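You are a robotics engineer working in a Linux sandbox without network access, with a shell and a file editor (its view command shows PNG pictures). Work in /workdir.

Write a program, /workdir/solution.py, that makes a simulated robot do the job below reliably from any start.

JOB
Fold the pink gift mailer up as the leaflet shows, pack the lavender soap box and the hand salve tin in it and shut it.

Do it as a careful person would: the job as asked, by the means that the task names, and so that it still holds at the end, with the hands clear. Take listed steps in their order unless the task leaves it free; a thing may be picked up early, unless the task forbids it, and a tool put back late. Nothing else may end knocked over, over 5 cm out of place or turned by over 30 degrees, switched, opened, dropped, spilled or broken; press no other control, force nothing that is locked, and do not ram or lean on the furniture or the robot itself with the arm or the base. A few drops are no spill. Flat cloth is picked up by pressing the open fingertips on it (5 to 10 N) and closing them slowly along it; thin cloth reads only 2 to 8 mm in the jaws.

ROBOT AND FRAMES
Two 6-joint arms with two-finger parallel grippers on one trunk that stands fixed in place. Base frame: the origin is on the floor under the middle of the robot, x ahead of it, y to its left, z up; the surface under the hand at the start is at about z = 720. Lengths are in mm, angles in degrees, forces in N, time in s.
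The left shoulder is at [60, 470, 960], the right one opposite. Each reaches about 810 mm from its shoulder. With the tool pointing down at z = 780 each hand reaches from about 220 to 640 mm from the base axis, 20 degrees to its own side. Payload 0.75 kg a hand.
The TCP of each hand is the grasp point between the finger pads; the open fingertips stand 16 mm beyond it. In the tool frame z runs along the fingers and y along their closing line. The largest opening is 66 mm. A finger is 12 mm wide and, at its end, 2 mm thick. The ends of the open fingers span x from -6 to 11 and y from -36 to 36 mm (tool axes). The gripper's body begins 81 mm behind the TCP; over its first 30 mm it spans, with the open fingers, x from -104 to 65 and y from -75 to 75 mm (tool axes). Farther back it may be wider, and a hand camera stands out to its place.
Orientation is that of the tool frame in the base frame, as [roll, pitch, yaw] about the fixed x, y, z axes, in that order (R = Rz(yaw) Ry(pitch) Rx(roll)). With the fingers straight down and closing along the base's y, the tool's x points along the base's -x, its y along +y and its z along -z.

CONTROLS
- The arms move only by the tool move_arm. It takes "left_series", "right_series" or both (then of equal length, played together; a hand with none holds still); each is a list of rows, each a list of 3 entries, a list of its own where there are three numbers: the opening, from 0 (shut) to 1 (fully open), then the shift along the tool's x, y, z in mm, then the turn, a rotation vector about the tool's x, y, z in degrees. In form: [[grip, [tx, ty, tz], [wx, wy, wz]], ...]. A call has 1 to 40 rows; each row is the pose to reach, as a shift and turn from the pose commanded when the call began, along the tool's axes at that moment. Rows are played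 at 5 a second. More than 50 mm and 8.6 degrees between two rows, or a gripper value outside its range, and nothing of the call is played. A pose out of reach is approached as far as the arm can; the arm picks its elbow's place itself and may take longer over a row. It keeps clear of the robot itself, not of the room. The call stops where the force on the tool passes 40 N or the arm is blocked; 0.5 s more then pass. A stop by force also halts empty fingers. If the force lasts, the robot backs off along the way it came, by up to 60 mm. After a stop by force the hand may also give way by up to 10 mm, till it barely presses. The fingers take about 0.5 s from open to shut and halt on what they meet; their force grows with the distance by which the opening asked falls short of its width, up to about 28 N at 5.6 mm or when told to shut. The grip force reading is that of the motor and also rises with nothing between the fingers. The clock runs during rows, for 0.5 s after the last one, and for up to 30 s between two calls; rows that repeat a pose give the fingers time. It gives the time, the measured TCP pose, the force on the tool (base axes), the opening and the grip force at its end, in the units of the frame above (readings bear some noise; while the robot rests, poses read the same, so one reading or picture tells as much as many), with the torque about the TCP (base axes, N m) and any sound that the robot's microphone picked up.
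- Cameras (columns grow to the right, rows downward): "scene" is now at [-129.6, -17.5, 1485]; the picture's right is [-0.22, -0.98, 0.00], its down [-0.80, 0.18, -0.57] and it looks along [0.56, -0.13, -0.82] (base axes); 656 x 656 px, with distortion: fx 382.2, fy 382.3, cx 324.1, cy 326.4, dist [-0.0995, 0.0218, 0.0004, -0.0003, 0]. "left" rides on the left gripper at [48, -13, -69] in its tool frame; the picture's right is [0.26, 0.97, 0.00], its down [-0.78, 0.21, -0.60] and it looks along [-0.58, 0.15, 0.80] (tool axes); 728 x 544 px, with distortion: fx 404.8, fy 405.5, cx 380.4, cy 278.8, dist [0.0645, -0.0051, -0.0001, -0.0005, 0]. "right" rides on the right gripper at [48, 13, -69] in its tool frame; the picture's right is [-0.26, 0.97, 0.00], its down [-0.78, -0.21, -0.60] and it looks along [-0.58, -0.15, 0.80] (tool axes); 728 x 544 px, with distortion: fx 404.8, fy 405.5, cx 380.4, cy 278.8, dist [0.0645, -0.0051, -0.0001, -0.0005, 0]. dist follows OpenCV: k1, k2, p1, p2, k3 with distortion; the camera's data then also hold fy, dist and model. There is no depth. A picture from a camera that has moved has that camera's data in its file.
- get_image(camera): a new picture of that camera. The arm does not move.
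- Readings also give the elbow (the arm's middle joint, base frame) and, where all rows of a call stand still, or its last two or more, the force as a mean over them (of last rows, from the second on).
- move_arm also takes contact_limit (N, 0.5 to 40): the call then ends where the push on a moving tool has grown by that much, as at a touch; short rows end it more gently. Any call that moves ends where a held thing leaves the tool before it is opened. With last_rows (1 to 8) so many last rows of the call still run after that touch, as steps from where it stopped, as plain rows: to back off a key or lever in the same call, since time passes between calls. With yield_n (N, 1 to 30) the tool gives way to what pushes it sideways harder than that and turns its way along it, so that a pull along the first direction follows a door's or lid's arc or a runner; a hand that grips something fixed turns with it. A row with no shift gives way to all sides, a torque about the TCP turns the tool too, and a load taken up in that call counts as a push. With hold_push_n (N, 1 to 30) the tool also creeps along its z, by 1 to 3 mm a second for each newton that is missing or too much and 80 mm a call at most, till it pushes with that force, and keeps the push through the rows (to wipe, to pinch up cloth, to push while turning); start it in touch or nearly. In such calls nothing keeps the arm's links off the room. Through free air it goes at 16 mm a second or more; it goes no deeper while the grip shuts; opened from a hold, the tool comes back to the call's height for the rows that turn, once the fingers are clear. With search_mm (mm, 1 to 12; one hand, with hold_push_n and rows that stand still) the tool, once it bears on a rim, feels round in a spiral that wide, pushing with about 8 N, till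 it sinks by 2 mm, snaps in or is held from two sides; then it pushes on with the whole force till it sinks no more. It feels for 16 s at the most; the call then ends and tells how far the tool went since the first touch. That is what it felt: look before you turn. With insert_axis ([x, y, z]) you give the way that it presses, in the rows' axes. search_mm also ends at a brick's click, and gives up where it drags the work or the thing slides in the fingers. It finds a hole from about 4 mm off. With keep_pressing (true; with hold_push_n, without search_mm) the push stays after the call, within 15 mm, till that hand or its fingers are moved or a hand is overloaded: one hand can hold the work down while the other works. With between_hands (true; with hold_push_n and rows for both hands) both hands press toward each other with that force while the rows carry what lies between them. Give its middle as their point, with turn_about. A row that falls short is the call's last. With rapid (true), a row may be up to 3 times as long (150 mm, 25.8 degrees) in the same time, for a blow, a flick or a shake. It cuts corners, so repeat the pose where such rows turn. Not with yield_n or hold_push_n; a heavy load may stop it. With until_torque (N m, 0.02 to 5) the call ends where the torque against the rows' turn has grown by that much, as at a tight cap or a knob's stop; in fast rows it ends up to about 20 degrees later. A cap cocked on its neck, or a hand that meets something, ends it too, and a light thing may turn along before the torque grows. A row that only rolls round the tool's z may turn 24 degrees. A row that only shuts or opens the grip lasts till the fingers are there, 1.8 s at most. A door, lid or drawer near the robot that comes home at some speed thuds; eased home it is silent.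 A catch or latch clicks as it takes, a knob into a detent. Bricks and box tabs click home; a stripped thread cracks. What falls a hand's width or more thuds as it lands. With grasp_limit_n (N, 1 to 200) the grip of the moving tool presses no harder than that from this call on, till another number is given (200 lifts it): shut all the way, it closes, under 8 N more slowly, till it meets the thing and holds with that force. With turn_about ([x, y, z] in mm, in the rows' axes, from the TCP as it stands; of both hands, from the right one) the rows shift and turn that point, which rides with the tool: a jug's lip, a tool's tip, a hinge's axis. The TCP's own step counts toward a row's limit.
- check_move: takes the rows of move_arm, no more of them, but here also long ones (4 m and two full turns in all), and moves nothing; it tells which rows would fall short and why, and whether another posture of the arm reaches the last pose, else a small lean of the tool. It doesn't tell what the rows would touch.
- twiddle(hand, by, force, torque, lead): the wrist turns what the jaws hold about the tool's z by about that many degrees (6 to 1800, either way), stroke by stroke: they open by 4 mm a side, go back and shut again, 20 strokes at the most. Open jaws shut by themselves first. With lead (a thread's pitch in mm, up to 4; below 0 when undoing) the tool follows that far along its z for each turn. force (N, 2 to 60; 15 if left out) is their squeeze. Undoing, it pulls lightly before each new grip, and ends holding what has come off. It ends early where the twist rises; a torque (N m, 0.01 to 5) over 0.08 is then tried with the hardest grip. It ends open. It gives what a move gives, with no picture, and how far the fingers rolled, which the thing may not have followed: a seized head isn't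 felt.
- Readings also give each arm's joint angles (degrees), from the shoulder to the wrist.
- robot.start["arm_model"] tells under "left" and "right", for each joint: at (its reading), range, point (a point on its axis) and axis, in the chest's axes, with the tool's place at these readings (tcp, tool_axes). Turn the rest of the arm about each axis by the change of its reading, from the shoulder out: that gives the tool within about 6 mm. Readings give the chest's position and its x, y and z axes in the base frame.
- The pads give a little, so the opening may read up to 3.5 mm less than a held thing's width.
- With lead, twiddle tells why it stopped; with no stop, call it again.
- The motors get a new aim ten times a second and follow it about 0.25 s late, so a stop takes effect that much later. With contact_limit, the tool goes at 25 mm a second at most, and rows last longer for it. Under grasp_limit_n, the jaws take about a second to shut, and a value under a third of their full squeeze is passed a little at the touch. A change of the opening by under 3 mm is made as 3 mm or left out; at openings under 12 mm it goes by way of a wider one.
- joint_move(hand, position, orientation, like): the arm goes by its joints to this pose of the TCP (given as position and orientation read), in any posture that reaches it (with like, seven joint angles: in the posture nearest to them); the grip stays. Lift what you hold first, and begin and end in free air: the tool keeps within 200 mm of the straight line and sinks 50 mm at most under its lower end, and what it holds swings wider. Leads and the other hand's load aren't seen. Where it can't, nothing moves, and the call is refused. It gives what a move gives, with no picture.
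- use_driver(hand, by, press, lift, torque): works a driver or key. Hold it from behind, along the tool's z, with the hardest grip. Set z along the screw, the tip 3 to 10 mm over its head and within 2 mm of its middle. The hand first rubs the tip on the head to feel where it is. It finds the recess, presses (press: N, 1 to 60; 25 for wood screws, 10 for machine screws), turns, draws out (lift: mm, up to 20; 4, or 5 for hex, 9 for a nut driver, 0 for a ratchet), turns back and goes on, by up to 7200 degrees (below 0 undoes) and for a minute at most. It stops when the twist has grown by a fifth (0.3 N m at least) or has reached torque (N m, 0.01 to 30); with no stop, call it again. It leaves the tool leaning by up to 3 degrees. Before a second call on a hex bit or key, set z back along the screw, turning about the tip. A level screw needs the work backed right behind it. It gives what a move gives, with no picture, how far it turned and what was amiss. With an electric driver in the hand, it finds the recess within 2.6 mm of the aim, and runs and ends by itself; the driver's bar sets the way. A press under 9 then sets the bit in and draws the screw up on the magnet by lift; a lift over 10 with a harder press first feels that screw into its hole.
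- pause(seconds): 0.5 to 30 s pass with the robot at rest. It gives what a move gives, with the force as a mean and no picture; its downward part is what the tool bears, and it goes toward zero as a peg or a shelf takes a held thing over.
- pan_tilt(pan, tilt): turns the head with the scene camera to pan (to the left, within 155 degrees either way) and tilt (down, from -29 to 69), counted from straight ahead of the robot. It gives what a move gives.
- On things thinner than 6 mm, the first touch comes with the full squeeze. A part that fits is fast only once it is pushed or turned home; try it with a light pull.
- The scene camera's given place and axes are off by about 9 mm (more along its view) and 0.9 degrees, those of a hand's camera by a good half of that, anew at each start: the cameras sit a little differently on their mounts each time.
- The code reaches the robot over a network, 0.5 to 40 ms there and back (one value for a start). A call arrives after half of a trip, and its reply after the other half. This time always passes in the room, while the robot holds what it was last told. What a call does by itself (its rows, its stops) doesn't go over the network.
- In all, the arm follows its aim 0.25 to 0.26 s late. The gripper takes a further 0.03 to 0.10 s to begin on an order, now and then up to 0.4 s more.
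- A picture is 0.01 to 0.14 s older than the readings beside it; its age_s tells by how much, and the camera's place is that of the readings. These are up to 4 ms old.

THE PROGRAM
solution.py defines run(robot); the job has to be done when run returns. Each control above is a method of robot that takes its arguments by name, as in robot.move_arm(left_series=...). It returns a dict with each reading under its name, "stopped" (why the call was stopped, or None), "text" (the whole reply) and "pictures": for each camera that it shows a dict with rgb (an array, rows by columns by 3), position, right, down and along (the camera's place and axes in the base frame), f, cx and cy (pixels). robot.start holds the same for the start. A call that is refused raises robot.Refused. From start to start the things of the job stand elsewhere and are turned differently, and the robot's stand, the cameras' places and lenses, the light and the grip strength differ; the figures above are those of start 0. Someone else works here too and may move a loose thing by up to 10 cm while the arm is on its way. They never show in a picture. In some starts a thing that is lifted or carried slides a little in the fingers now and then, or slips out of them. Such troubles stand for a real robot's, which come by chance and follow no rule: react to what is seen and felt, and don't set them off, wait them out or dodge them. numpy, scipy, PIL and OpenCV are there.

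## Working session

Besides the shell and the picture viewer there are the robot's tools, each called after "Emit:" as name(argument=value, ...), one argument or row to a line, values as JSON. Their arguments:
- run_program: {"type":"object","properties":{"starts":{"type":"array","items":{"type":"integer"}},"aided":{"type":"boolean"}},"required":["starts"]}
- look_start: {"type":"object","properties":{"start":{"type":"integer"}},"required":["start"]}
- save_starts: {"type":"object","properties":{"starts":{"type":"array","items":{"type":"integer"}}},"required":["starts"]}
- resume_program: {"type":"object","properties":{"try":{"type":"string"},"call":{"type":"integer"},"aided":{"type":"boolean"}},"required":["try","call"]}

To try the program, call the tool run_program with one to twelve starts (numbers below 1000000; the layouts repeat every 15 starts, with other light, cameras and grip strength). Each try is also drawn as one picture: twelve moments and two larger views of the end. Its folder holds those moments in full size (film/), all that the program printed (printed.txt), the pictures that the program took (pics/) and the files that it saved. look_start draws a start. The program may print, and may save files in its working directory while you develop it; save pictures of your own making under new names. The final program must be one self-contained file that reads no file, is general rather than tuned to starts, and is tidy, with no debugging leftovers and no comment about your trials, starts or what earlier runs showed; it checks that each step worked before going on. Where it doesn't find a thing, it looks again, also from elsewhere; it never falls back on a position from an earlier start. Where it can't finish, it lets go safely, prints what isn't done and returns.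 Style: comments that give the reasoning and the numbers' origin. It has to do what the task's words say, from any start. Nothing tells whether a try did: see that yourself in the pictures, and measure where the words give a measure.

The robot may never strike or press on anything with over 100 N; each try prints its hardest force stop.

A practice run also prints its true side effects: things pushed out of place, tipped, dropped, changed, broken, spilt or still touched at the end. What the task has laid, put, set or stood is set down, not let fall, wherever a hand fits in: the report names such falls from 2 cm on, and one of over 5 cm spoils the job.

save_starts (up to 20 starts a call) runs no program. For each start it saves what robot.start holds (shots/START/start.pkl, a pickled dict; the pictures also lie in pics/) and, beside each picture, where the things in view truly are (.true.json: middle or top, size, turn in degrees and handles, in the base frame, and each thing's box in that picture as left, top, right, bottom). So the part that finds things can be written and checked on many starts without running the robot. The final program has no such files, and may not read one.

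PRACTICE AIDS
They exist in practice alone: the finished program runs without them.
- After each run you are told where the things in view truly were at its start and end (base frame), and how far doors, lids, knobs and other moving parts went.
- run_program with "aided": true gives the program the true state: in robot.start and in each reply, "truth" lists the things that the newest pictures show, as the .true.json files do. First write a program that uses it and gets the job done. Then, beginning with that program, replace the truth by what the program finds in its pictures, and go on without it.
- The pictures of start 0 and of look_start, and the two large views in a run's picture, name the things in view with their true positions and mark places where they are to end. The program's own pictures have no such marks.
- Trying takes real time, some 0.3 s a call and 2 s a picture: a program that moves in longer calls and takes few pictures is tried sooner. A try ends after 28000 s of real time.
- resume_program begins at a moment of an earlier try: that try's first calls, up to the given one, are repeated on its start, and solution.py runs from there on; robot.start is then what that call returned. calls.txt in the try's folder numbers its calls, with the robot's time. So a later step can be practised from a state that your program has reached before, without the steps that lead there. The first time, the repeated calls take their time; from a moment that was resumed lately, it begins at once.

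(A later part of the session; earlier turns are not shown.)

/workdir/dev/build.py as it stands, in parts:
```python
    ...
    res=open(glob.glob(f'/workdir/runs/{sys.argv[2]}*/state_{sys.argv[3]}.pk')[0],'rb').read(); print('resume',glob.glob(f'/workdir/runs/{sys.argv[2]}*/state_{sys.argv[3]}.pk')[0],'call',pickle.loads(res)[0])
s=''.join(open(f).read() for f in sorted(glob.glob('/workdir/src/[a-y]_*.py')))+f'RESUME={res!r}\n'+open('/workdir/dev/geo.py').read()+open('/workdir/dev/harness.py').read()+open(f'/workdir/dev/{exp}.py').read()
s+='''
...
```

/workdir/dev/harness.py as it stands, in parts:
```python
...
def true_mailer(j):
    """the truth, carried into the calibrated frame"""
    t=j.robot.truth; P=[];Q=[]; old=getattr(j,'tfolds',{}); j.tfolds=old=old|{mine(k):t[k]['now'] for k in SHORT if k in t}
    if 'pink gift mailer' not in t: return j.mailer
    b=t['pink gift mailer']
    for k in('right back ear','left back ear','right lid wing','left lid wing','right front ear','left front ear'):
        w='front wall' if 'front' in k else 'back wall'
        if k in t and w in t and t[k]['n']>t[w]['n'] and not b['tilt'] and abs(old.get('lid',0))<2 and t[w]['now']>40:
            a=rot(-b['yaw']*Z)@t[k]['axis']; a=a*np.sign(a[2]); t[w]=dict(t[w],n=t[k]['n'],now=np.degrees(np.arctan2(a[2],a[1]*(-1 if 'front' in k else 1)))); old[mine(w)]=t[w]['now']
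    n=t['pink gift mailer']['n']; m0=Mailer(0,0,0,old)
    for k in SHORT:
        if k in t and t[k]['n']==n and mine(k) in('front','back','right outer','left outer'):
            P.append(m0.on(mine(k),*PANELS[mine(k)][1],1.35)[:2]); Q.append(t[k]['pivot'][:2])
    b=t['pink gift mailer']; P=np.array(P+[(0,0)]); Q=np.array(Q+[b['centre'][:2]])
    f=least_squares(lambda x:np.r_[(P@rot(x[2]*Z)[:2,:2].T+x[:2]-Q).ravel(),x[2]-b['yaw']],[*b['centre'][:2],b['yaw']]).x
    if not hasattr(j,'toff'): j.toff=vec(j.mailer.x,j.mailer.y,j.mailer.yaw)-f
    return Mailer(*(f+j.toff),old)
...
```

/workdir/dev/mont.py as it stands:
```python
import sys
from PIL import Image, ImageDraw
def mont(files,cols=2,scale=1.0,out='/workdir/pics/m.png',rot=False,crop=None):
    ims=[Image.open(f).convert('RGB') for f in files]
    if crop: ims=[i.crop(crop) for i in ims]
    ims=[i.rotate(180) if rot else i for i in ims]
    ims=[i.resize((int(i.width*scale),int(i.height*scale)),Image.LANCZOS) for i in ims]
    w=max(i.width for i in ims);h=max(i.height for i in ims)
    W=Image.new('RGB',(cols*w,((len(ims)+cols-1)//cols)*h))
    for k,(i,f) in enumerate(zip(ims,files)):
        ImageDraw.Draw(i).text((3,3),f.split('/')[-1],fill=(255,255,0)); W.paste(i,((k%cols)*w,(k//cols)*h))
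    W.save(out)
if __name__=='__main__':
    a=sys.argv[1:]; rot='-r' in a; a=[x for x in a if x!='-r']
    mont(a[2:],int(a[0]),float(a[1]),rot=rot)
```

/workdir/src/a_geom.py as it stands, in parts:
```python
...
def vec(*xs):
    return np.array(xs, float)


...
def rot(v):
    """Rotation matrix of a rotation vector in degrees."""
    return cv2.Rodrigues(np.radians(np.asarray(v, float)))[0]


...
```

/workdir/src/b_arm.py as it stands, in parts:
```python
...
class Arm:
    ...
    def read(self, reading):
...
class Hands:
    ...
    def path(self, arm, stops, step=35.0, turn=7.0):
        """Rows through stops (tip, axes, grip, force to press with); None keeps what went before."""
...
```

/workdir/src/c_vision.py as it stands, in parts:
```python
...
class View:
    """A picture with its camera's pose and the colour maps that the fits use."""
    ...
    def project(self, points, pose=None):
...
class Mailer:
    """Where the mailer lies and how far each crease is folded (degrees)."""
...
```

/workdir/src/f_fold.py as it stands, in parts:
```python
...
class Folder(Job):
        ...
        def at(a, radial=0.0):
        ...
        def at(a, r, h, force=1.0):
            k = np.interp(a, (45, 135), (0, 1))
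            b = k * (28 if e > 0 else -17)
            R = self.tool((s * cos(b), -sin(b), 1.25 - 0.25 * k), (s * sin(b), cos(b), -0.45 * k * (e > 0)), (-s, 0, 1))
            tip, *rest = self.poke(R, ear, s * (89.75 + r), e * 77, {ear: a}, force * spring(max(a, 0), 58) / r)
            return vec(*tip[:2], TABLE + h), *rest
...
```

```bash
cd /workdir && sed -n 1,75p runs/064_start2/printed.txt | cut -c1-260
```

```text
at 305.6813106574867 20.011686207180855 -87.36581346816452
MARK sq call 37 t 55.1
   press left h 0.8 slant 0.0 -> 0.1 F [-2.7  0.4 23. ]
[45] nipped: rbe=1 | off [-0. -0.1] -0.0 | r miss [ 1 -0 -0] F [-0 1 12] w 65 f+/back:-0 f-/right back ear:-2 f-/table:1
[46] tilted: rbe=38 | off [-0. -0.1] -0.0 | r miss [ 0 -0 -1] F [ 5 -3 14] w 61 f+/back:-0 f-/right back ear:-2
   press right h 0.2 slant 0.0 -> -0.1 F [-4.  -2.4 14.9]
at 341.9927235253692 10.06333295895887 -91.34241290826591
MARK moved call 56 t 96.0
   press left h 0.7 slant 5.4 -> 5.8 F [-0.4 -1.4 14. ]
[64] under: rbe=25 | off [0. 0.] 0.0 | r miss [-5 -3 3] F [ 2 0 -2] w 33 f-/right back ear:-1
[65] in: rbe=34 | off [0. 0.] 0.0 | r miss [ 2 2 -2] F [ 4 -5 1] w 33 f-/right back ear:-2
[66] pinched: B=7 rbe=50 | off [ 0.4 -0.2] 0.3 | r miss [ 0 2 -3] F [-6 7 -1] w 2 f+/right back ear:-1 f-/right back ear:0 | l miss [ 2 -2 -0] F [ 0 -2 15] w 0 f+/floor:1 f-/floor:0
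   press left h 0.7 slant 0.1 -> 0.1 F [-3.2 -0.2 21.7]
[71] rolled: F=1 B=144 rbe=-54 lfe=1 lbe=-12 | off [ 3. -3.9] 0.6 | r miss [3 5 2] F [-2 4 -2] w 2 f+/right back ear:-1 f-/right back ear:-1
[73] pressed: B=146 rbe=-51 lbe=-22 lO=-3 lT=2 | off [ 3. -3.9] 0.6 tilt 1 z 723.0 | r miss [4 4 0] F [-1 3 13] w 2 f+/right back ear:-0 f-/right back ear:-1
[78] released: B=86 rfe=1 rbe=-8 lbe=-10 lO=-0 lT=-0 | off [0. 0.] 0.0 | r miss [ 5 -4 -11] F [-0 0 -1] w 33
MARK back call 78 t 152.8
   press right h -0.2 slant -0.0 -> -0.3 F [-0.1 -0.7 12.4]
at 374.26391124492017 14.358154431070183 -93.45688614900786
[91] nipped: B=82 | off [-2.6 11.6] 0.9 | r miss [ 3 9 -0] F [-1 3 11] w 59 f+/floor:-0 f+/front:-0 f-/front:-2 f-/table:1
[92] tilted: F=0 | off [-2.6 11.6] 0.9 | r miss [ 7 12 -7] F [1 2 7] w 37 f+/front:0
[96] 60: | off [-3.4 12.8] 1.2 | r miss [ 2 10 4] F [ 0 -0 -2] w 66 | l miss [-1 -0 -0] F [ 3 1 20] w 66 f+/left top:-0 f-/left top:0 f+/left inner:-0 f-/left inner:0
[97] 143: | off [-3.4 12.8] 1.2 | r miss [ 9 12 -4] F [-1 1 1] w 32
[99] pressed: | off [-3.4 12.8] 1.2 | r miss [ 14 -3 -22] F [ 3 -2 2] w 32 f-/floor:-0
[102] front: | off [0. 0.] 0.0 | r miss [ 1 0 -0] F [-3 2 -1] w 56 | l miss [-1 -0 -0] F [ 2 1 19] w 66 f+/left top:-0 f-/left top:0 f+/left inner:-0 f-/left inner:0
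MARK front call 102 t 222.0
[105] 45: B=84 rbe=44 | off [0. 0.] 0.0 | r miss [ 0 -0 1] F [-1 4 -3] w 0 f-/right back ear:-2
[106] 105: B=83 rbe=107 | off [ 0.1 -0.2] 0.2 | r miss [-1 -2 1] F [ 0 0 -1] w 0 f-/right back ear:0
[107] right back ear: B=78 rbe=155 | off [0. 0.] 0.0 | r miss [ 1 0 -1] F [ 3 -2 2] w 0 f+/right back ear:-0
[109] left: rbe=80 | off [0. 0.] 0.0 | r miss [-0 -0 0] F [-1 1 -3] w 0
[111] 45: | off [ 0. -0.] 0.0 | r miss [ 0 -2 0] F [ 2 -3 2] w 0
[112] 105: | off [ 0. -0.] 0.0 | r miss [-0 -3 0] F [ 2 -2 1] w 0
[113] right front ear: | off [ 0. -0.] 0.0 | r miss [ 1 -3 -3] F [ 2 -1 1] w 0
[115] left: | off [0. 0.] 0.0 | r miss [-1 0 1] F [-2 2 -2] w 0
   press right h 0.5 slant -0.2 -> -0.3 F [-2.9 -0.4 20.1]
[122] 45: B=85 lbe=40 | off [-0.2 -0. ] 0.1 | l miss [-2 2 1] F [-0 4 -2] w 0 f+/left back ear:-2
[123] 105: B=83 lbe=108 | off [-0.2 -0. ] 0.1 | l miss [ 1 -1 0] F [ 1 2 -3] w 0 f+/left back ear:1
[124] left back ear: B=77 lbe=158 | off [-0.2 -0. ] 0.1 | l miss [-2 2 -0] F [-2 -3 2] w 0 f+/left back ear:1 f-/left back ear:1
[126] left: lbe=82 | off [0. 0.] 0.0 | l miss [ 0 -0 1] F [ 1 2 -3] w 0
[128] 45: | off [ 0.1 -0. ] 0.0 | l miss [ 0 -0 0] F [-2 -2 1] w 0
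[129] 105: | off [ 0.1 -0. ] 0.0 | l miss [ 1 -2 0] F [-2 -2 0] w 0
[130] left front ear: | off [ 0.1 -0. ] 0.0 | l miss [-1 -2 -2] F [-2 -2 1] w 0
[132] left: | off [0. 0.] 0.0 | l miss [ 1 -0 0] F [ 2 2 -2] w 0
[134] ears: | off [0. 0.] 0.0
MARK ears call 134 t 282.4
   press left h 0.7 slant 0.1 -> 0.2 F [-2.3 -1.6 19.3]
[142] nipped: rI=1 | off [0. 0.] 0.0 | r miss [ 1 -1 -0] F [ 0 1 11] w 65 f-/right outer:-0 f-/right top:-0 f+/right inner:-2 f+/table:1
[143] tilted: rT=7 rI=28 | off [0. 0.] 0.0 | r miss [ 0 -1 -0] F [ 3 -1 17] w 64 f-/right back ear:-5 f-/right outer:-0 f-/right top:-0 f+/right inner:-2
   press left h -0.3 slant -4.2 -> -4.2 F [-0.3  2.7 16.8]
[150] held: rT=0 rI=8 | off [0. 0.] 0.0 | l miss [-0 0 -0] F [-3 -0 17] w 0 f+/floor:0 f-/floor:0
MARK rightsq call 155 t 344.6
[157] under: B=87 lid=1 rT=7 rI=21 rW=1 | off [-0.2 0.2] -0.0 | r miss [ 3 -1 1] F [ 7 1 -0] w 0 f+/right inner:1
[158] up: B=82 rbe=88 rO=81 rI=18 | off [-0.2 0.2] -0.0 | r miss [-2 -1 0] F [ 3 -1 2] w 25 f+/right inner:0 | l miss [-0 0 -0] F [-3 -2 18] w 0 f+/floor:0 f-/floor:0
[159] over: rbe=93 rO=91 rT=48 rI=29 | off [-0. 0.2] 0.0 | r miss [-1 1 3] F [ 2 -3 5] w 57 f-/right outer:-0 f+/right inner:0 | l miss [-0 0 -0] F [-3 -1 18] w 0 f+/floor:0 f-/floor:0
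[160] curl 60: B=83 rT=83 rI=31 | off [-0.2 0.2] -0.0 | r miss [0 2 4] F [ 4 -2 1] w 46 f-/right outer:0 f+/right inner:-0 d405/right wing:-7 | l miss [-0 0 -0] F [-3 -1 20] w 0 f+/floor:0 f-/floor:0
MARK right60 call 161 t 364.4
[162] curl 45: B=85 rbe=89 rO=88 rT=93 rI=39 | off [-6.4 0.2] 0.4 | r miss [-4 1 5] F [ 3 -1 3] w 41 f+/right inner:-0
[163] curl 32: rT=94 rI=53 | off [-4.4 0.3] 0.4 | r miss [-3 -1 3] F [ 2 -3 4] w 35 f-/right outer:0 f+/right inner:0
[164] curl 22: rO=89 rT=95 rI=62 | off [-3.4 0.3] 0.4 | r miss [-3 -0 2] F [ 3 -2 3] w 28 f-/right outer:0 f+/right inner:-0
MARK right22 call 164 t 368.1
   MSG 165 stopped in row 9 (right hand): the held thing left the tool; the commanded pose is now the measured one
[166] curl 0: rO=90 rT=69 rI=111 | off [0.8 0.4] 0.5 tilt 1 z 724.0 | r miss [ 1 0 -1] F [-5 1 -3] w 8 f-/right outer:-0 f-/right top:1 f+/right inner:-1
[167] squeezed: | off [1.3 0.5] 0.3 tilt 1 z 725.0 | r miss [ 1 1 -1] F [-2 2 0] w 8 f-/right outer:-0 f-/right top:1 f+/right inner:-1
   MSG 169 heard: click, click
[169] slid: B=87 rT=80 rI=101 | off [3.6 0.3] -0.3 | r miss [ 4 -1 -3] F [ 3 -1 8] w 9 f-/right outer:0 f+/right inner:-1
[170] rolled: | off [ 3.7 -0. ] -0.1 | r miss [-0 0 0] F [ 0 -0 -2] w 20
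[173] seated: rT=86 rI=94 | off [0. 0.] 0.0 tilt 1 z 723.0 | r miss [ 1 -0 0] F [-2 2 17] w 0 f+/right top:-0 f-/right top:-0 f+/right inner:-1 f-/right inner:-0
MARK right call 174 t 383.8
[183] nipped: B=88 | off [0.6 1.6] 0.1 | l miss [-2 -1 0] F [-4 -2 19] w 63 f+/left top:0 f+/left inner:1 f-/left inner:-2
[184] tilted: lT=3 lI=30 | off [0.8 1.6] -0.0 | l miss [-1 -1 0] F [-7 -3 22] w 61 f+/left back ear:-3 f+/left top:-0 f-/left inner:-2
[187] held: lT=0 lI=9 | off [0. 0.] 0.0 | r miss [ 2 -1 -1] F [ 3 -2 7] w 8 f-/right outer:-1 f+/right top:0 f-/right top:0 f+/right inner:-1
MARK leftsq call 192 t 432.8
[194] under: lT=8 lI=21 lW=1 | off [1. 0.2] 0.9 | l miss [ 2 -0 -1] F [-3 3 -1] w 0 f-/left inner:-2
[195] up: lbe=89 lO=82 lI=20 | off [1.2 0.2] 0.8 | l miss [ 3 -2 -3] F [-3 -2 2] w 25 f-/left inner:0 | r miss [ 3 1 -2] F [ 2 -1 7] w 8 d405/tuck:1 f-/right outer:-1 f+/right top:0 f-/right top:0 f+/right inner:-1
[196] over: lO=90 lT=56 lI=31 | off [1.2 0.2] 0.8 | l miss [ 2 0 -1] F [-2 -2 4] w 57 f+/left outer:0 f-/left inner:1 | r miss [ 3 1 -2] F [ 2 -1 7] w 8 d405/tuck:1 f-/right outer:-1 f+/right top:0 f-/right top:0 f+/right inner:-1
```

```bash
cd /workdir && ls runs/064_start2 | head -60 && sed -n 45,64p runs/064_start2/calls.txt | cut -c1-250; sed -n 76,110p runs/064_start2/printed.txt | cut -c1-200
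```

```text
calls.txt
film
film.png
p037_scene.pkl
p037_scene.png
p041_scene.pkl
p041_scene.png
p056_scene.pkl
p056_scene.png
p061_scene.pkl
p061_scene.png
p078_scene.pkl
p078_scene.png
p086_scene.pkl
p086_scene.png
p102_scene.pkl
p102_scene.png
p103_scene.pkl
p103_scene.png
p109_scene.pkl
p109_scene.png
p115_scene.pkl
p115_scene.png
p120_scene.pkl
p120_scene.png
p126_scene.pkl
p126_scene.png
p132_scene.pkl
p132_scene.png
p134_scene.pkl
p134_scene.png
p138_scene.pkl
p138_scene.png
p150_scene.pkl
p150_scene.png
p171_scene.pkl
p171_scene.png
p177_scene.pkl
p177_scene.png
p179_scene.pkl
p179_scene.png
p187_scene.pkl
p187_scene.png
p208_scene.pkl
p208_scene.png
p213_scene.pkl
p213_scene.png
p214_scene.pkl
p214_scene.png
p222_scene.pkl
p222_scene.png
p223_scene.pkl
p223_scene.png
p231_scene.pkl
p231_scene.png
p246_scene.pkl
p246_scene.png
p255_scene.pkl
p255_scene.png
p268_scene.pkl
45 74.5 s move_arm
46 77.3 s move_arm
47 80.4 s move_arm
48 81.3 s move_arm
49 87.7 s move_arm
50 88.8 s move_arm
51 89.5 s move_arm
52 92.7 s move_arm
53 93.4 s move_arm
54 94.1 s move_arm
55 96.0 s move_arm
56 96.0 s get_image
57 97.8 s move_arm
58 100.3 s move_arm
59 101.5 s move_arm
60 102.4 s move_arm
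61 102.4 s get_image
62 107.3 s joint_move
63 109.0 s move_arm
64 111.3 s move_arm
[197] curl 60: lbe=90 lT=96 lI=24 | off [1.5 0.2] 0.9 | l miss [ 2 0 -1] F [-2 0 -0] w 47 f+/left outer:-0 f-/left inner:0 d405/left wing:-7 | r miss [ 3 1 -2] F [ 3 -2 8] w 8 d405/tuck:0 f-/right out
MARK left60 call 198 t 452.0
[199] curl 45: lO=88 lT=99 lI=34 | off [10. -0.8] -2.7 | l miss [6 2 4] F [-0 -0 2] w 41 f-/left inner:-0
[200] curl 32: lI=52 | off [ 7. -3.] -4.1 | l miss [ 5 -1 -2] F [-3 -1 3] w 34 d405/tuck:0 f+/left outer:0 f-/left inner:0
[201] curl 22: lI=61 | off [ 5.8 -2.8] -4.0 | l miss [ 4 -1 -2] F [-2 -2 3] w 28 f+/left outer:-0 f+/left top:0 f-/left inner:-0
MARK left22 call 201 t 455.6
   MSG 202 heard: click, click
   MSG 202 stopped in row 9 (left hand): the held thing left the tool; the commanded pose is now the measured one
[203] curl 0: lO=90 lT=80 lI=100 | off [-0.6 1.4] -0.5 tilt 1 z 724.0 | l miss [-0 -2 -1] F [ 4 2 -2] w 10 f+/left outer:-0 f+/left top:1 f-/left inner:1
[204] squeezed: | off [-1.6 2. ] -0.9 tilt 1 z 724.0 | l miss [-1 -1 -0] F [ 4 2 -0] w 8 f+/left outer:-1 f+/left top:-0 f-/left inner:-0
[206] slid: B=89 | off [-3.6 1.2] -0.3 | l miss [-4 -2 -4] F [-0 -1 9] w 9 f+/left outer:-0 f-/left inner:0
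[207] rolled: lI=98 | off [-3.5 1.2] -0.3 | l miss [0 0 1] F [-1 -0 -2] w 20
[210] seated: lT=92 lI=87 | off [0. 0.] 0.0 tilt 1 z 723.0 | l miss [-1 -1 -0] F [ 2 1 18] w 0 d405/tuck:-1 f+/left top:-0 f-/left top:-0 f+/left inner:-0 f-/left inner:-0
MARK left call 211 t 472.0
[215] at: | off [0. 0.] 0.0 | r miss [ 0 -0 -2] F [ 1 -1 2] w 66
[216] gripped: | off [0. 0.] 0.0 | r miss [-0 -0 -2] F [ 1 -2 3] w 50
[217] over: | off [-0.1 0.1] -0.1 | r miss [-1 -3 -7] F [ 7 -4 -1] w 50
[219] down: | off [-1.9 1.3] -0.1 | r miss [-4 -0 2] F [ 7 -3 8] w 50 d405/lid:0 d405/tuck:0
[221] packed: | off [-2.1 1.3] -0.2 | r miss [-0 -1 -3] F [-2 2 -1] w 57
[224] at: | off [0. 0.] 0.0 | r miss [ 2 -2 -3] F [ 1 -3 1] w 66
[225] gripped: | off [0. 0.] 0.0 | r miss [ 1 1 -4] F [-0 -0 2] w 48
[226] over: | off [0.1 0. ] 0.1 | r miss [ 0 -3 -5] F [ 4 -3 0] w 48
[228] down: | off [-2.5 2. ] -0.0 | r miss [-3 -1 1] F [ 6 -3 8] w 48 f+/floor:0 f-/floor:0 d405/lid:1 f-/right top:-1 f-/right inner:-1
[230] packed: | off [-3.8 2. ] -0.1 | r miss [-0 0 -4] F [-3 1 -2] w 55
MARK packed call 231 t 514.0
[233] pinched: lid=0 lW=-2 | off [0.8 0. ] -0.6 | l miss [ 1 0 -2] F [-2 -1 10] w 2 f+/lid:-1 f-/lid:-0 f+/left wing:-0
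[235] right wing squeezed: B=90 rW=172 lW=-1 | off [0. 1.] -0.6 tilt 1 z 722.0 | r miss [ 4 1 -5] F [ 7 -6 4] w 6 f+/right wing:-2
[237] right wing free: rW=91 | off [0.1 1. ] -0.6 | r miss [ 1 0 -4] F [-1 3 -2] w 64
[240] pinched: | off [0.6 0.9] -0.7 | r miss [-2 2 -6] F [-1 0 10] w 2 f+/tuck:1 f-/tuck:-1
[243] left wing squeezed: lW=172 | off [0.2 0.9] -0.0 | l miss [-2 -0 0] F [-6 -6 4] w 6 f+/lid:-0 f-/left wing:-1
[245] left wing free: lW=90 | off [0.1 1. ] -0.4 | l miss [1 0 0] F [ 2 4 -2] w 64
MARK wings call 246 t 561.3
   press left h -1.9 slant 0.0 -> -0.1 F [ 1.2  1.2 16.9]
[250] tuck 100: lid=5 tuck=95 | off [-0.6 1. ] 0.5 | r miss [-3 -3 1] F [ 4 -3 6] w 2 f+/tuck:-0 f-/tuck:-0 f-/right wing:0 | l miss [-1 -0 -0] F [-2 0 18] w 64 f+/left outer:-1 f-/left outer:-0 f+/le
[255] flaps: lid=1 tuck=56 | off [0. 0.] 0.0 | r miss [ 0 -0 -5] F [-1 0 -1] w 33 | l miss [-2 -1 -0] F [-1 1 18] w 64 f+/left outer:-1 f-/left outer:-0 f+/left top:-1 f-/left top:-0
```

```bash
cd /workdir && python3 - <<'E'
import pickle,numpy as np,runpy
np.set_printoptions(precision=1,suppress=True,linewidth=200)
g=runpy.run_path('solution.py')
for n in (37,41,56,61,78,86,102):
    d=pickle.load(open(f'runs/064_start2/p{n:03d}_scene.pkl','rb'))
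    t={x['name']:x for x in d['truth']}
    b=t.get('pink gift mailer')
    m=g['Mailer'](*d['mailer'])
    print(n,'belief',np.array(d['mailer'][:3]),'truth',b and (b['centre'],b['yaw']),'| L',d['hands'][0][0],'R',d['hands'][1][0])
E
python3 dev/mont.py 3 0.8 runs/064_start2/p078_scene.png runs/064_start2/p086_scene.png runs/064_start2/p102_scene.png
```

```text
37 belief [298.  18. -90.] truth ([307.0, 22.0, 722.0], -87.0) | L [306.3 265.9 794.5] R [ 285.4 -217.2  792.5]
41 belief [305.7  20.  -87.4] truth ([307.0, 22.0, 722.0], -87.0) | L [297.3 173.2 727.2] R [ 283.7 -218.5  792.7]
56 belief [350.  10. -96.] truth ([343.0, 12.0, 722.0], -91.0) | L [374.6 163.5 726.5] R [ 328.7 -230.6  811.1]
61 belief [342.   10.1 -91.3] truth ([343.0, 12.0, 721.0], -91.0) | L [381.2  27.6 726.8] R [ 326.5 -231.6  811.4]
78 belief [342.    9.6 -91.4] truth ([339.0, 9.0, 722.0], -90.0) | L [345.7 162.8 727.2] R [ 325.9 -304.9  918.7]
86 belief [402.  15. -90.] truth ([387.0, 18.0, 722.0], -92.0) | L [412.9 173.  727.2] R [ 408.1 -225.1  811.3]
102 belief [374.3  14.4 -93.5] truth ([388.0, 19.0, 722.0], -92.0) | L [413.  174.3 727. ] R [ 331.3 -204.8  849.6]
```

View /workdir/pics/m.png

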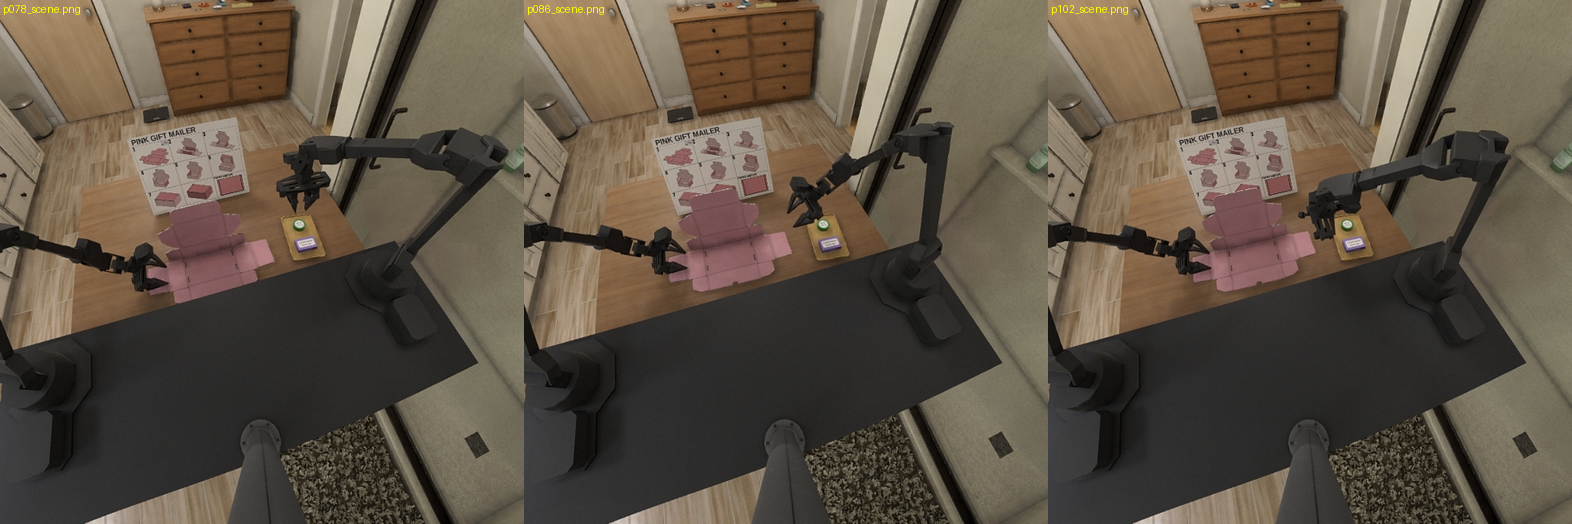

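```bash
cd /workdir && python3 - <<'E'
import sys; sys.path.insert(0,'dev')
from mont import mont
mont([f'runs/064_start2/p{n:03d}_scene.png' for n in (41,109,150,171,187,213,231,255,268)],3,2.2,crop=(130,200,370,390))
E
python3 - <<'E'
import re
p='/workdir/dev/harness.py'; s=open(p).read()
s=s.replace("t[w]=dict(t[w],n=t[k]['n'],now=","t[w]=dict(t[w],now=").replace("and t[w]['now']>40:","and t[w]['now']>40:")
open(p,'w').write(s)
E
```

```text
(no output)
```

View /workdir/pics/m.png

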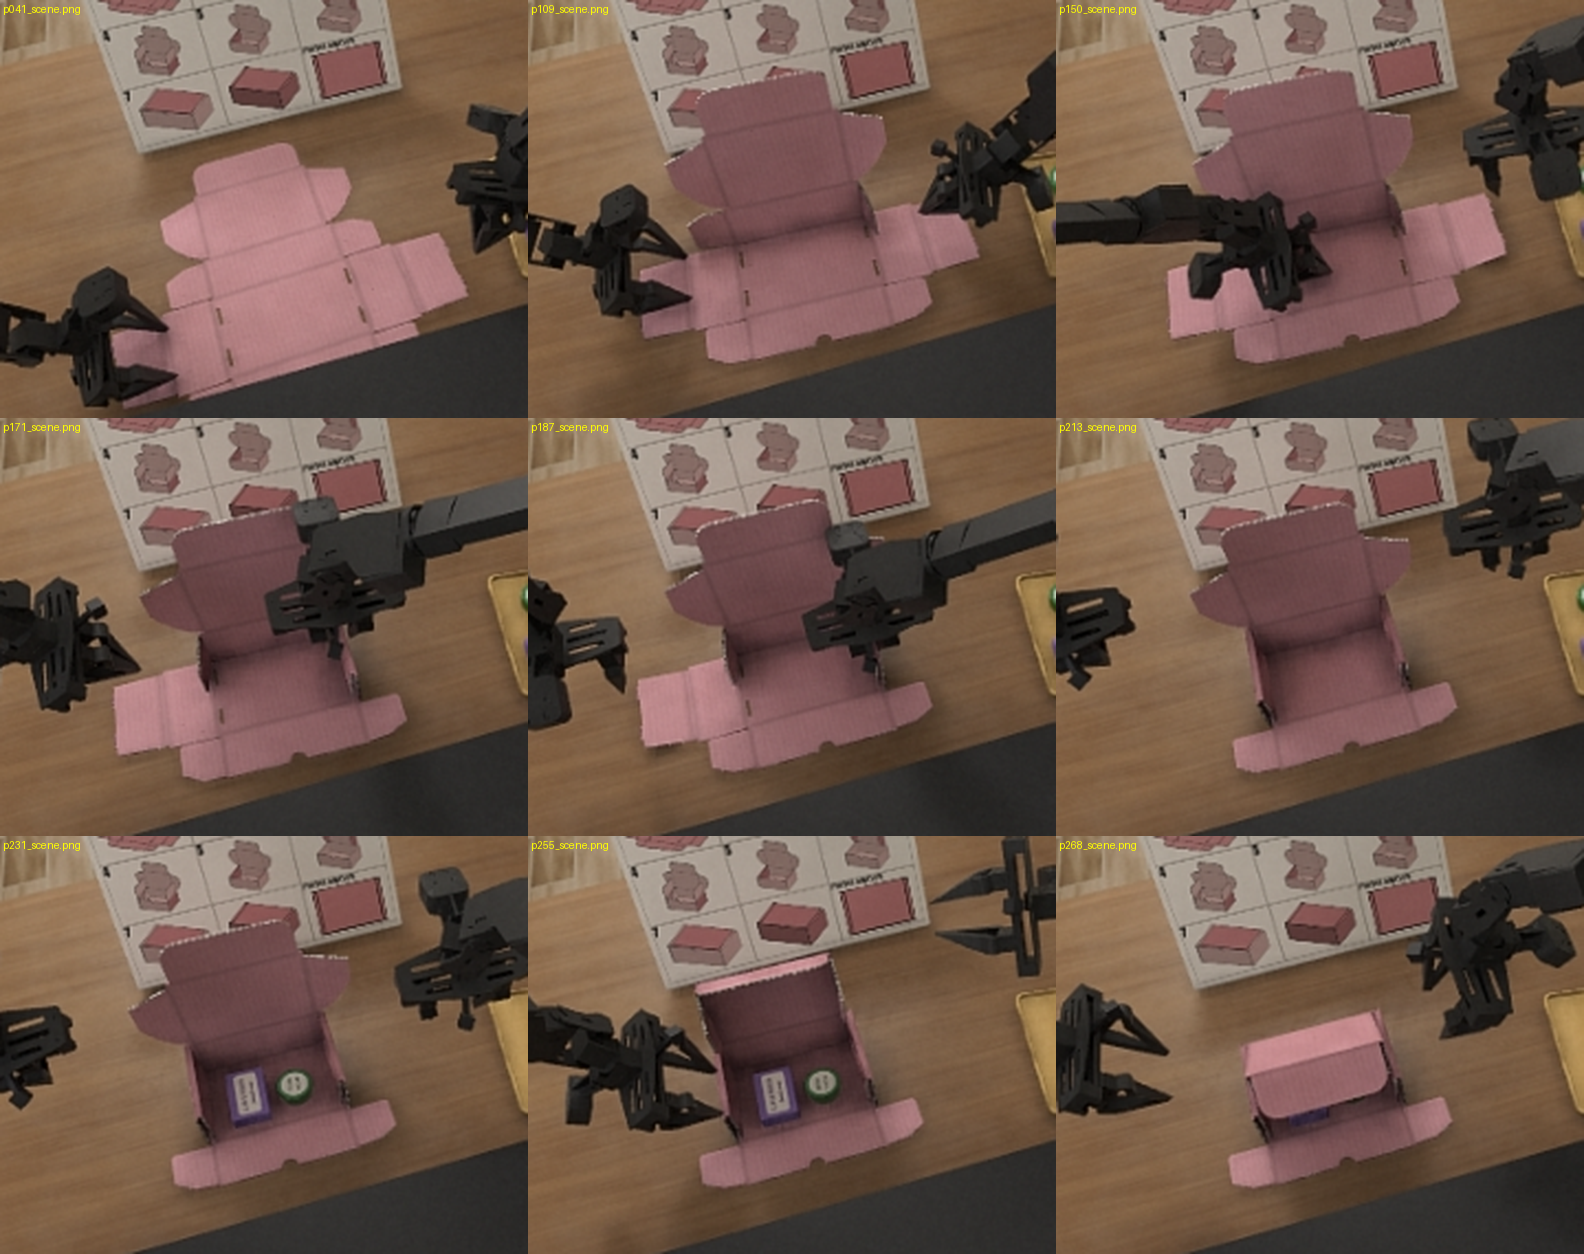

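```bash
cd /workdir && python3 - <<'E'
import pickle,glob,collections,numpy as np
d=pickle.load(open('runs/064_start2/p109_scene.pkl','rb'))
for t in d['truth'][:3]+[x for x in d['truth'] if 'pivot' in x][:2]: print(t)
print(d['pic'].keys(), d['pic']['position'])
c=collections.Counter((f.split('/')[1],f.split('_')[-1]) for f in glob.glob('runs/*/p*.pkl'))
print(' '.join(f'{k[0]}:{k[1][0]}{v}' for k,v in sorted(c.items())))
import sys; sys.path.insert(0,'dev')
from mont import mont
mont([f'shots/{n}/pics/000_scene.png' for n in range(15)],5,0.85,crop=(90,130,460,420))
E
```

```text
{'name': 'pink gift mailer', 'centre': [388.0, 19.0, 722.0], 'size': [186.0, 118.0, 3.0], 'yaw': -92.0, 'tilt': 0, 'foot_top_z': [720.0, 723.0]}
{'name': 'lavender soap box', 'centre': [315.0, -350.0, 733.0], 'size': [75.0, 50.0, 19.0], 'yaw': -93.0, 'tilt': 0, 'foot_top_z': [724.0, 743.0]}
{'name': 'pink gift mailer inside', 'top': [392.0, 19.0, 723.0], 'size': [142.0, 91.0], 'yaw': -92.0}
{'name': 'pink gift mailer left wall top', 'centre': [394.0, 179.0, 721.0], 'moves': 'turns', 'axis': [1.0, -0.03, 0.0], 'pivot': [394.0, 175.0, 722.0], 'now': -0.3, 'shut_open': [90.0, 0.0]}
{'name': 'pink gift mailer left inner wall', 'centre': [395.0, 213.0, 722.0], 'handles': [[396.0, 236.0, 722.0]], 'moves': 'turns', 'axis': [1.0, -0.03, 0.0], 'pivot': [394.0, 182.0, 721.0], 'now': 0.4, 'shut_open': [90.0, 0.0]}
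dict_keys(['position', 'right', 'down', 'along', 'f', 'cx', 'cy', 'fy', 'dist', 'model', 'age_s', 'rgb']) [-136.8  -23.2 1479.5]
005_start12:l15 005_start12:r1 007_start12:l31 007_start12:r31 007_start5:l31 007_start5:r31 008_start12:l6 008_start12:r6 008_start12:s1 011_start12:l6 011_start12:r6 011_start12:s1 011_start5:l6 011_start5:r7 011_start5:s1 012_start12:l6 012_start12:r6 012_start12:s1 014_start12:r3 014_start12:s1 015_start12:r2 015_start12:s1 017_start12:r2 017_start12:s1 018_start12:r6 018_start12:s1 019_start12:r6 019_start12:s1 020_start5:l6 020_start5:r7 020_start5:s1 021_start5:s2 022_start5:s1 023_start5:s2 024_start5:s3 025_start5:l1 025_start5:r1 025_start5:s1 026_start5:s3 028_start5:s3 029_start5:s1 030_start5:s1 031_start5:s5 032_start5:r1 032_start5:s1 033_start5:s3 034_start5:s1 035_start5:s1 036_start5:s7 037_start5:s8 038_start5:s7 039_start5:r1 039_start5:s1 040_start5:s2 041_start5:s2 042_start5:s1 043_start5:s2 044_start5:s2 050_start5:r1 050_start5:s2 051_start5:s2 052_start5:s4 053_start5:s1 054_start5:s7 055_start5:s7 056_start5:s4 057_start5:s4 058_start5:s2 059_start5:s4 060_start5:s4 061_start5:s4 062_start2:l6 062_start2:r6 062_start2:s7 063_start2:s8 064_start2:s29
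```

View /workdir/pics/m.png

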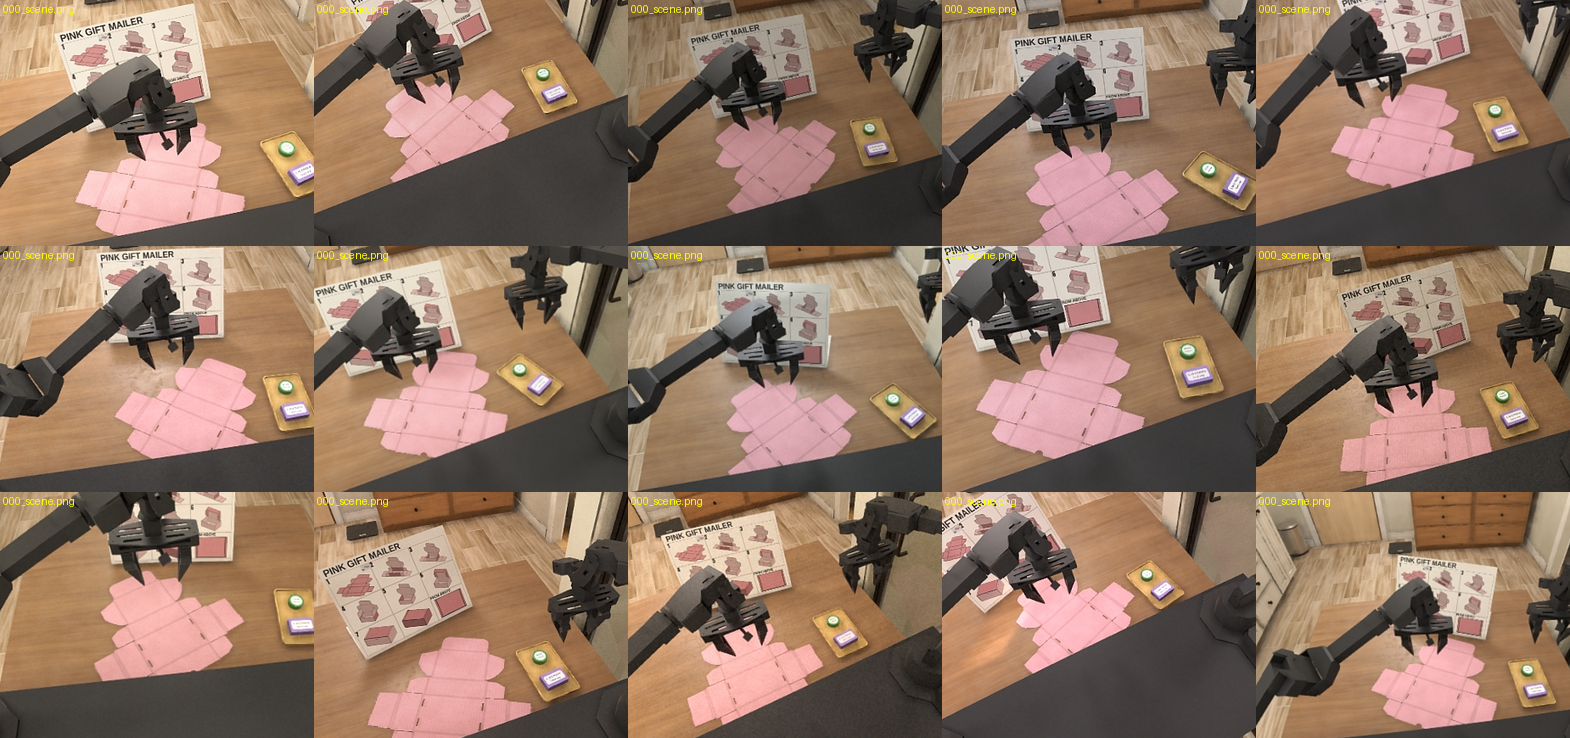

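```bash
cd /workdir && cat > dev/core.py <<'E'
"""the sources without the harness, for offline tests"""
import glob,pickle,json,numpy as np
exec(''.join(open(f).read() for f in sorted(glob.glob('/workdir/src/[a-y]_*.py'))))
np.set_printoptions(precision=2,suppress=True,linewidth=220)
def shot(n):
    st=pickle.load(open(f'/workdir/shots/{n}/start.pkl','rb')); t=json.load(open(f'/workdir/shots/{n}/pics/000_scene.true.json'))
    t=t if isinstance(t,list) else t.get('things',t)
    return st,{x['name']:x for x in t}
E
python3 - <<'E'
exec(open('/workdir/dev/core.py').read())
for n in range(15):
    st,t=shot(n); v=View(st['pictures']['scene']); b=t['pink gift mailer']; m=Mailer(*b['centre'][:2],b['yaw'])
    sm=cv2.GaussianBlur(v.rgb.astype(np.float32),(0,0),.8)
    def col(P):
        px=v.project(np.array(P,float)).round().astype(int); c=sm[px[:,1].clip(0,655),px[:,0].clip(0,655)]; s=(c[:,0]+c[:,2]-2*c[:,1])/(c.sum(1)+30)
        return f'{np.median(c,0).astype(int)} {np.percentile(s,[10,50,90])}'
    G=[(u,w) for u in range(-60,61,8) for w in range(-10,50,8)]
    print(n,'card',col([m.at(u,w,3) for u,w in G]),'wood',col([(500+w,-230+u/3,720) for u,w in G]),'deck',col([(80+w,u*3,822) for u,w in G]),'f',round(v.f[0]), 'soap',sm[tuple(v.project(vec(*t['lavender soap box']['centre'])+rot(t['lavender soap box']['yaw']*Z)@vec(33,0,10)).round().astype(int)[::-1])].astype(int))
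E
```

```text
0 card [252 199 197] [0.07 0.08 0.08] wood [178 136  95] [0.   0.   0.01] deck [76 72 68] [-0. -0.  0.] f 382 soap [194 161 177]
1 card [233 174 175] [0.09 0.1  0.1 ] wood [167 126  90] [0.01 0.01 0.01] deck [66 63 60] [0.   0.01 0.01] f 318 soap [238 230 237]
2 card [189 137 139] [0.11 0.11 0.11] wood [116  87  61] [0.01 0.01 0.02] deck [44 42 41] [-0.01 -0.    0.01] f 308 soap [146 118 103]
3 card [219 161 173] [0.12 0.12 0.12] wood [149 118  94] [0.02 0.02 0.02] deck [53 53 54] [0.   0.01 0.02] f 378 soap [213 200 221]
4 card [233 170 180] [0.12 0.12 0.12] wood [151 111  81] [0.02 0.03 0.06] deck [58 55 56] [0.01 0.02 0.02] f 322 soap [164 128  87]
5 card [253 188 192] [0.1  0.11 0.11] wood [251 185 188] [0.06 0.1  0.11] deck [64 61 60] [-0.    0.01  0.01] f 353 soap [254 254 254]
6 card [245 190 192] [0.08 0.09 0.09] wood [172 134  96] [-0.  0.  0.] deck [64 62 59] [-0.01 -0.    0.  ] f 330 soap [167 130  81]
7 card [222 169 179] [0.1  0.1  0.11] wood [147 120  92] [-0.  0.  0.] deck [56 57 57] [-0.01 -0.    0.  ] f 326 soap [238 236 247]
8 card [233 176 185] [0.1  0.11 0.11] wood [142 107  77] [0.01 0.01 0.02] deck [61 59 59] [0.   0.01 0.01] f 389 soap [178 145 139]
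9 card [228 164 160] [0.1  0.1  0.11] wood [153 115  81] [0.01 0.01 0.02] deck [60 57 52] [-0.01 -0.    0.01] f 345 soap [169 135 116]
10 card [247 178 173] [0.1 0.1 0.1] wood [154 112  73] [0.01 0.01 0.01] deck [69 65 60] [-0.01 -0.01 -0.  ] f 360 soap [210 166 140]
11 card [234 166 165] [0.11 0.11 0.12] wood [165 119  83] [0.02 0.02 0.04] deck [68 62 59] [0.01 0.01 0.02] f 354 soap [142  98  66]
12 card [253 184 177] [0.09 0.1  0.1 ] wood [181 134  94] [0.01 0.02 0.02] deck [68 62 57] [-0.    0.    0.01] f 302 soap [251 234 236]
13 card [254 188 195] [0.11 0.11 0.12] wood [184 138 103] [0.02 0.03 0.03] deck [72 66 66] [0.02 0.02 0.03] f 282 soap [253 252 253]
14 card [246 178 181] [0.11 0.11 0.11] wood [150 111  78] [0.02 0.02 0.02] deck [59 56 54] [-0.    0.    0.01] f 289 soap [164 125  77]
```

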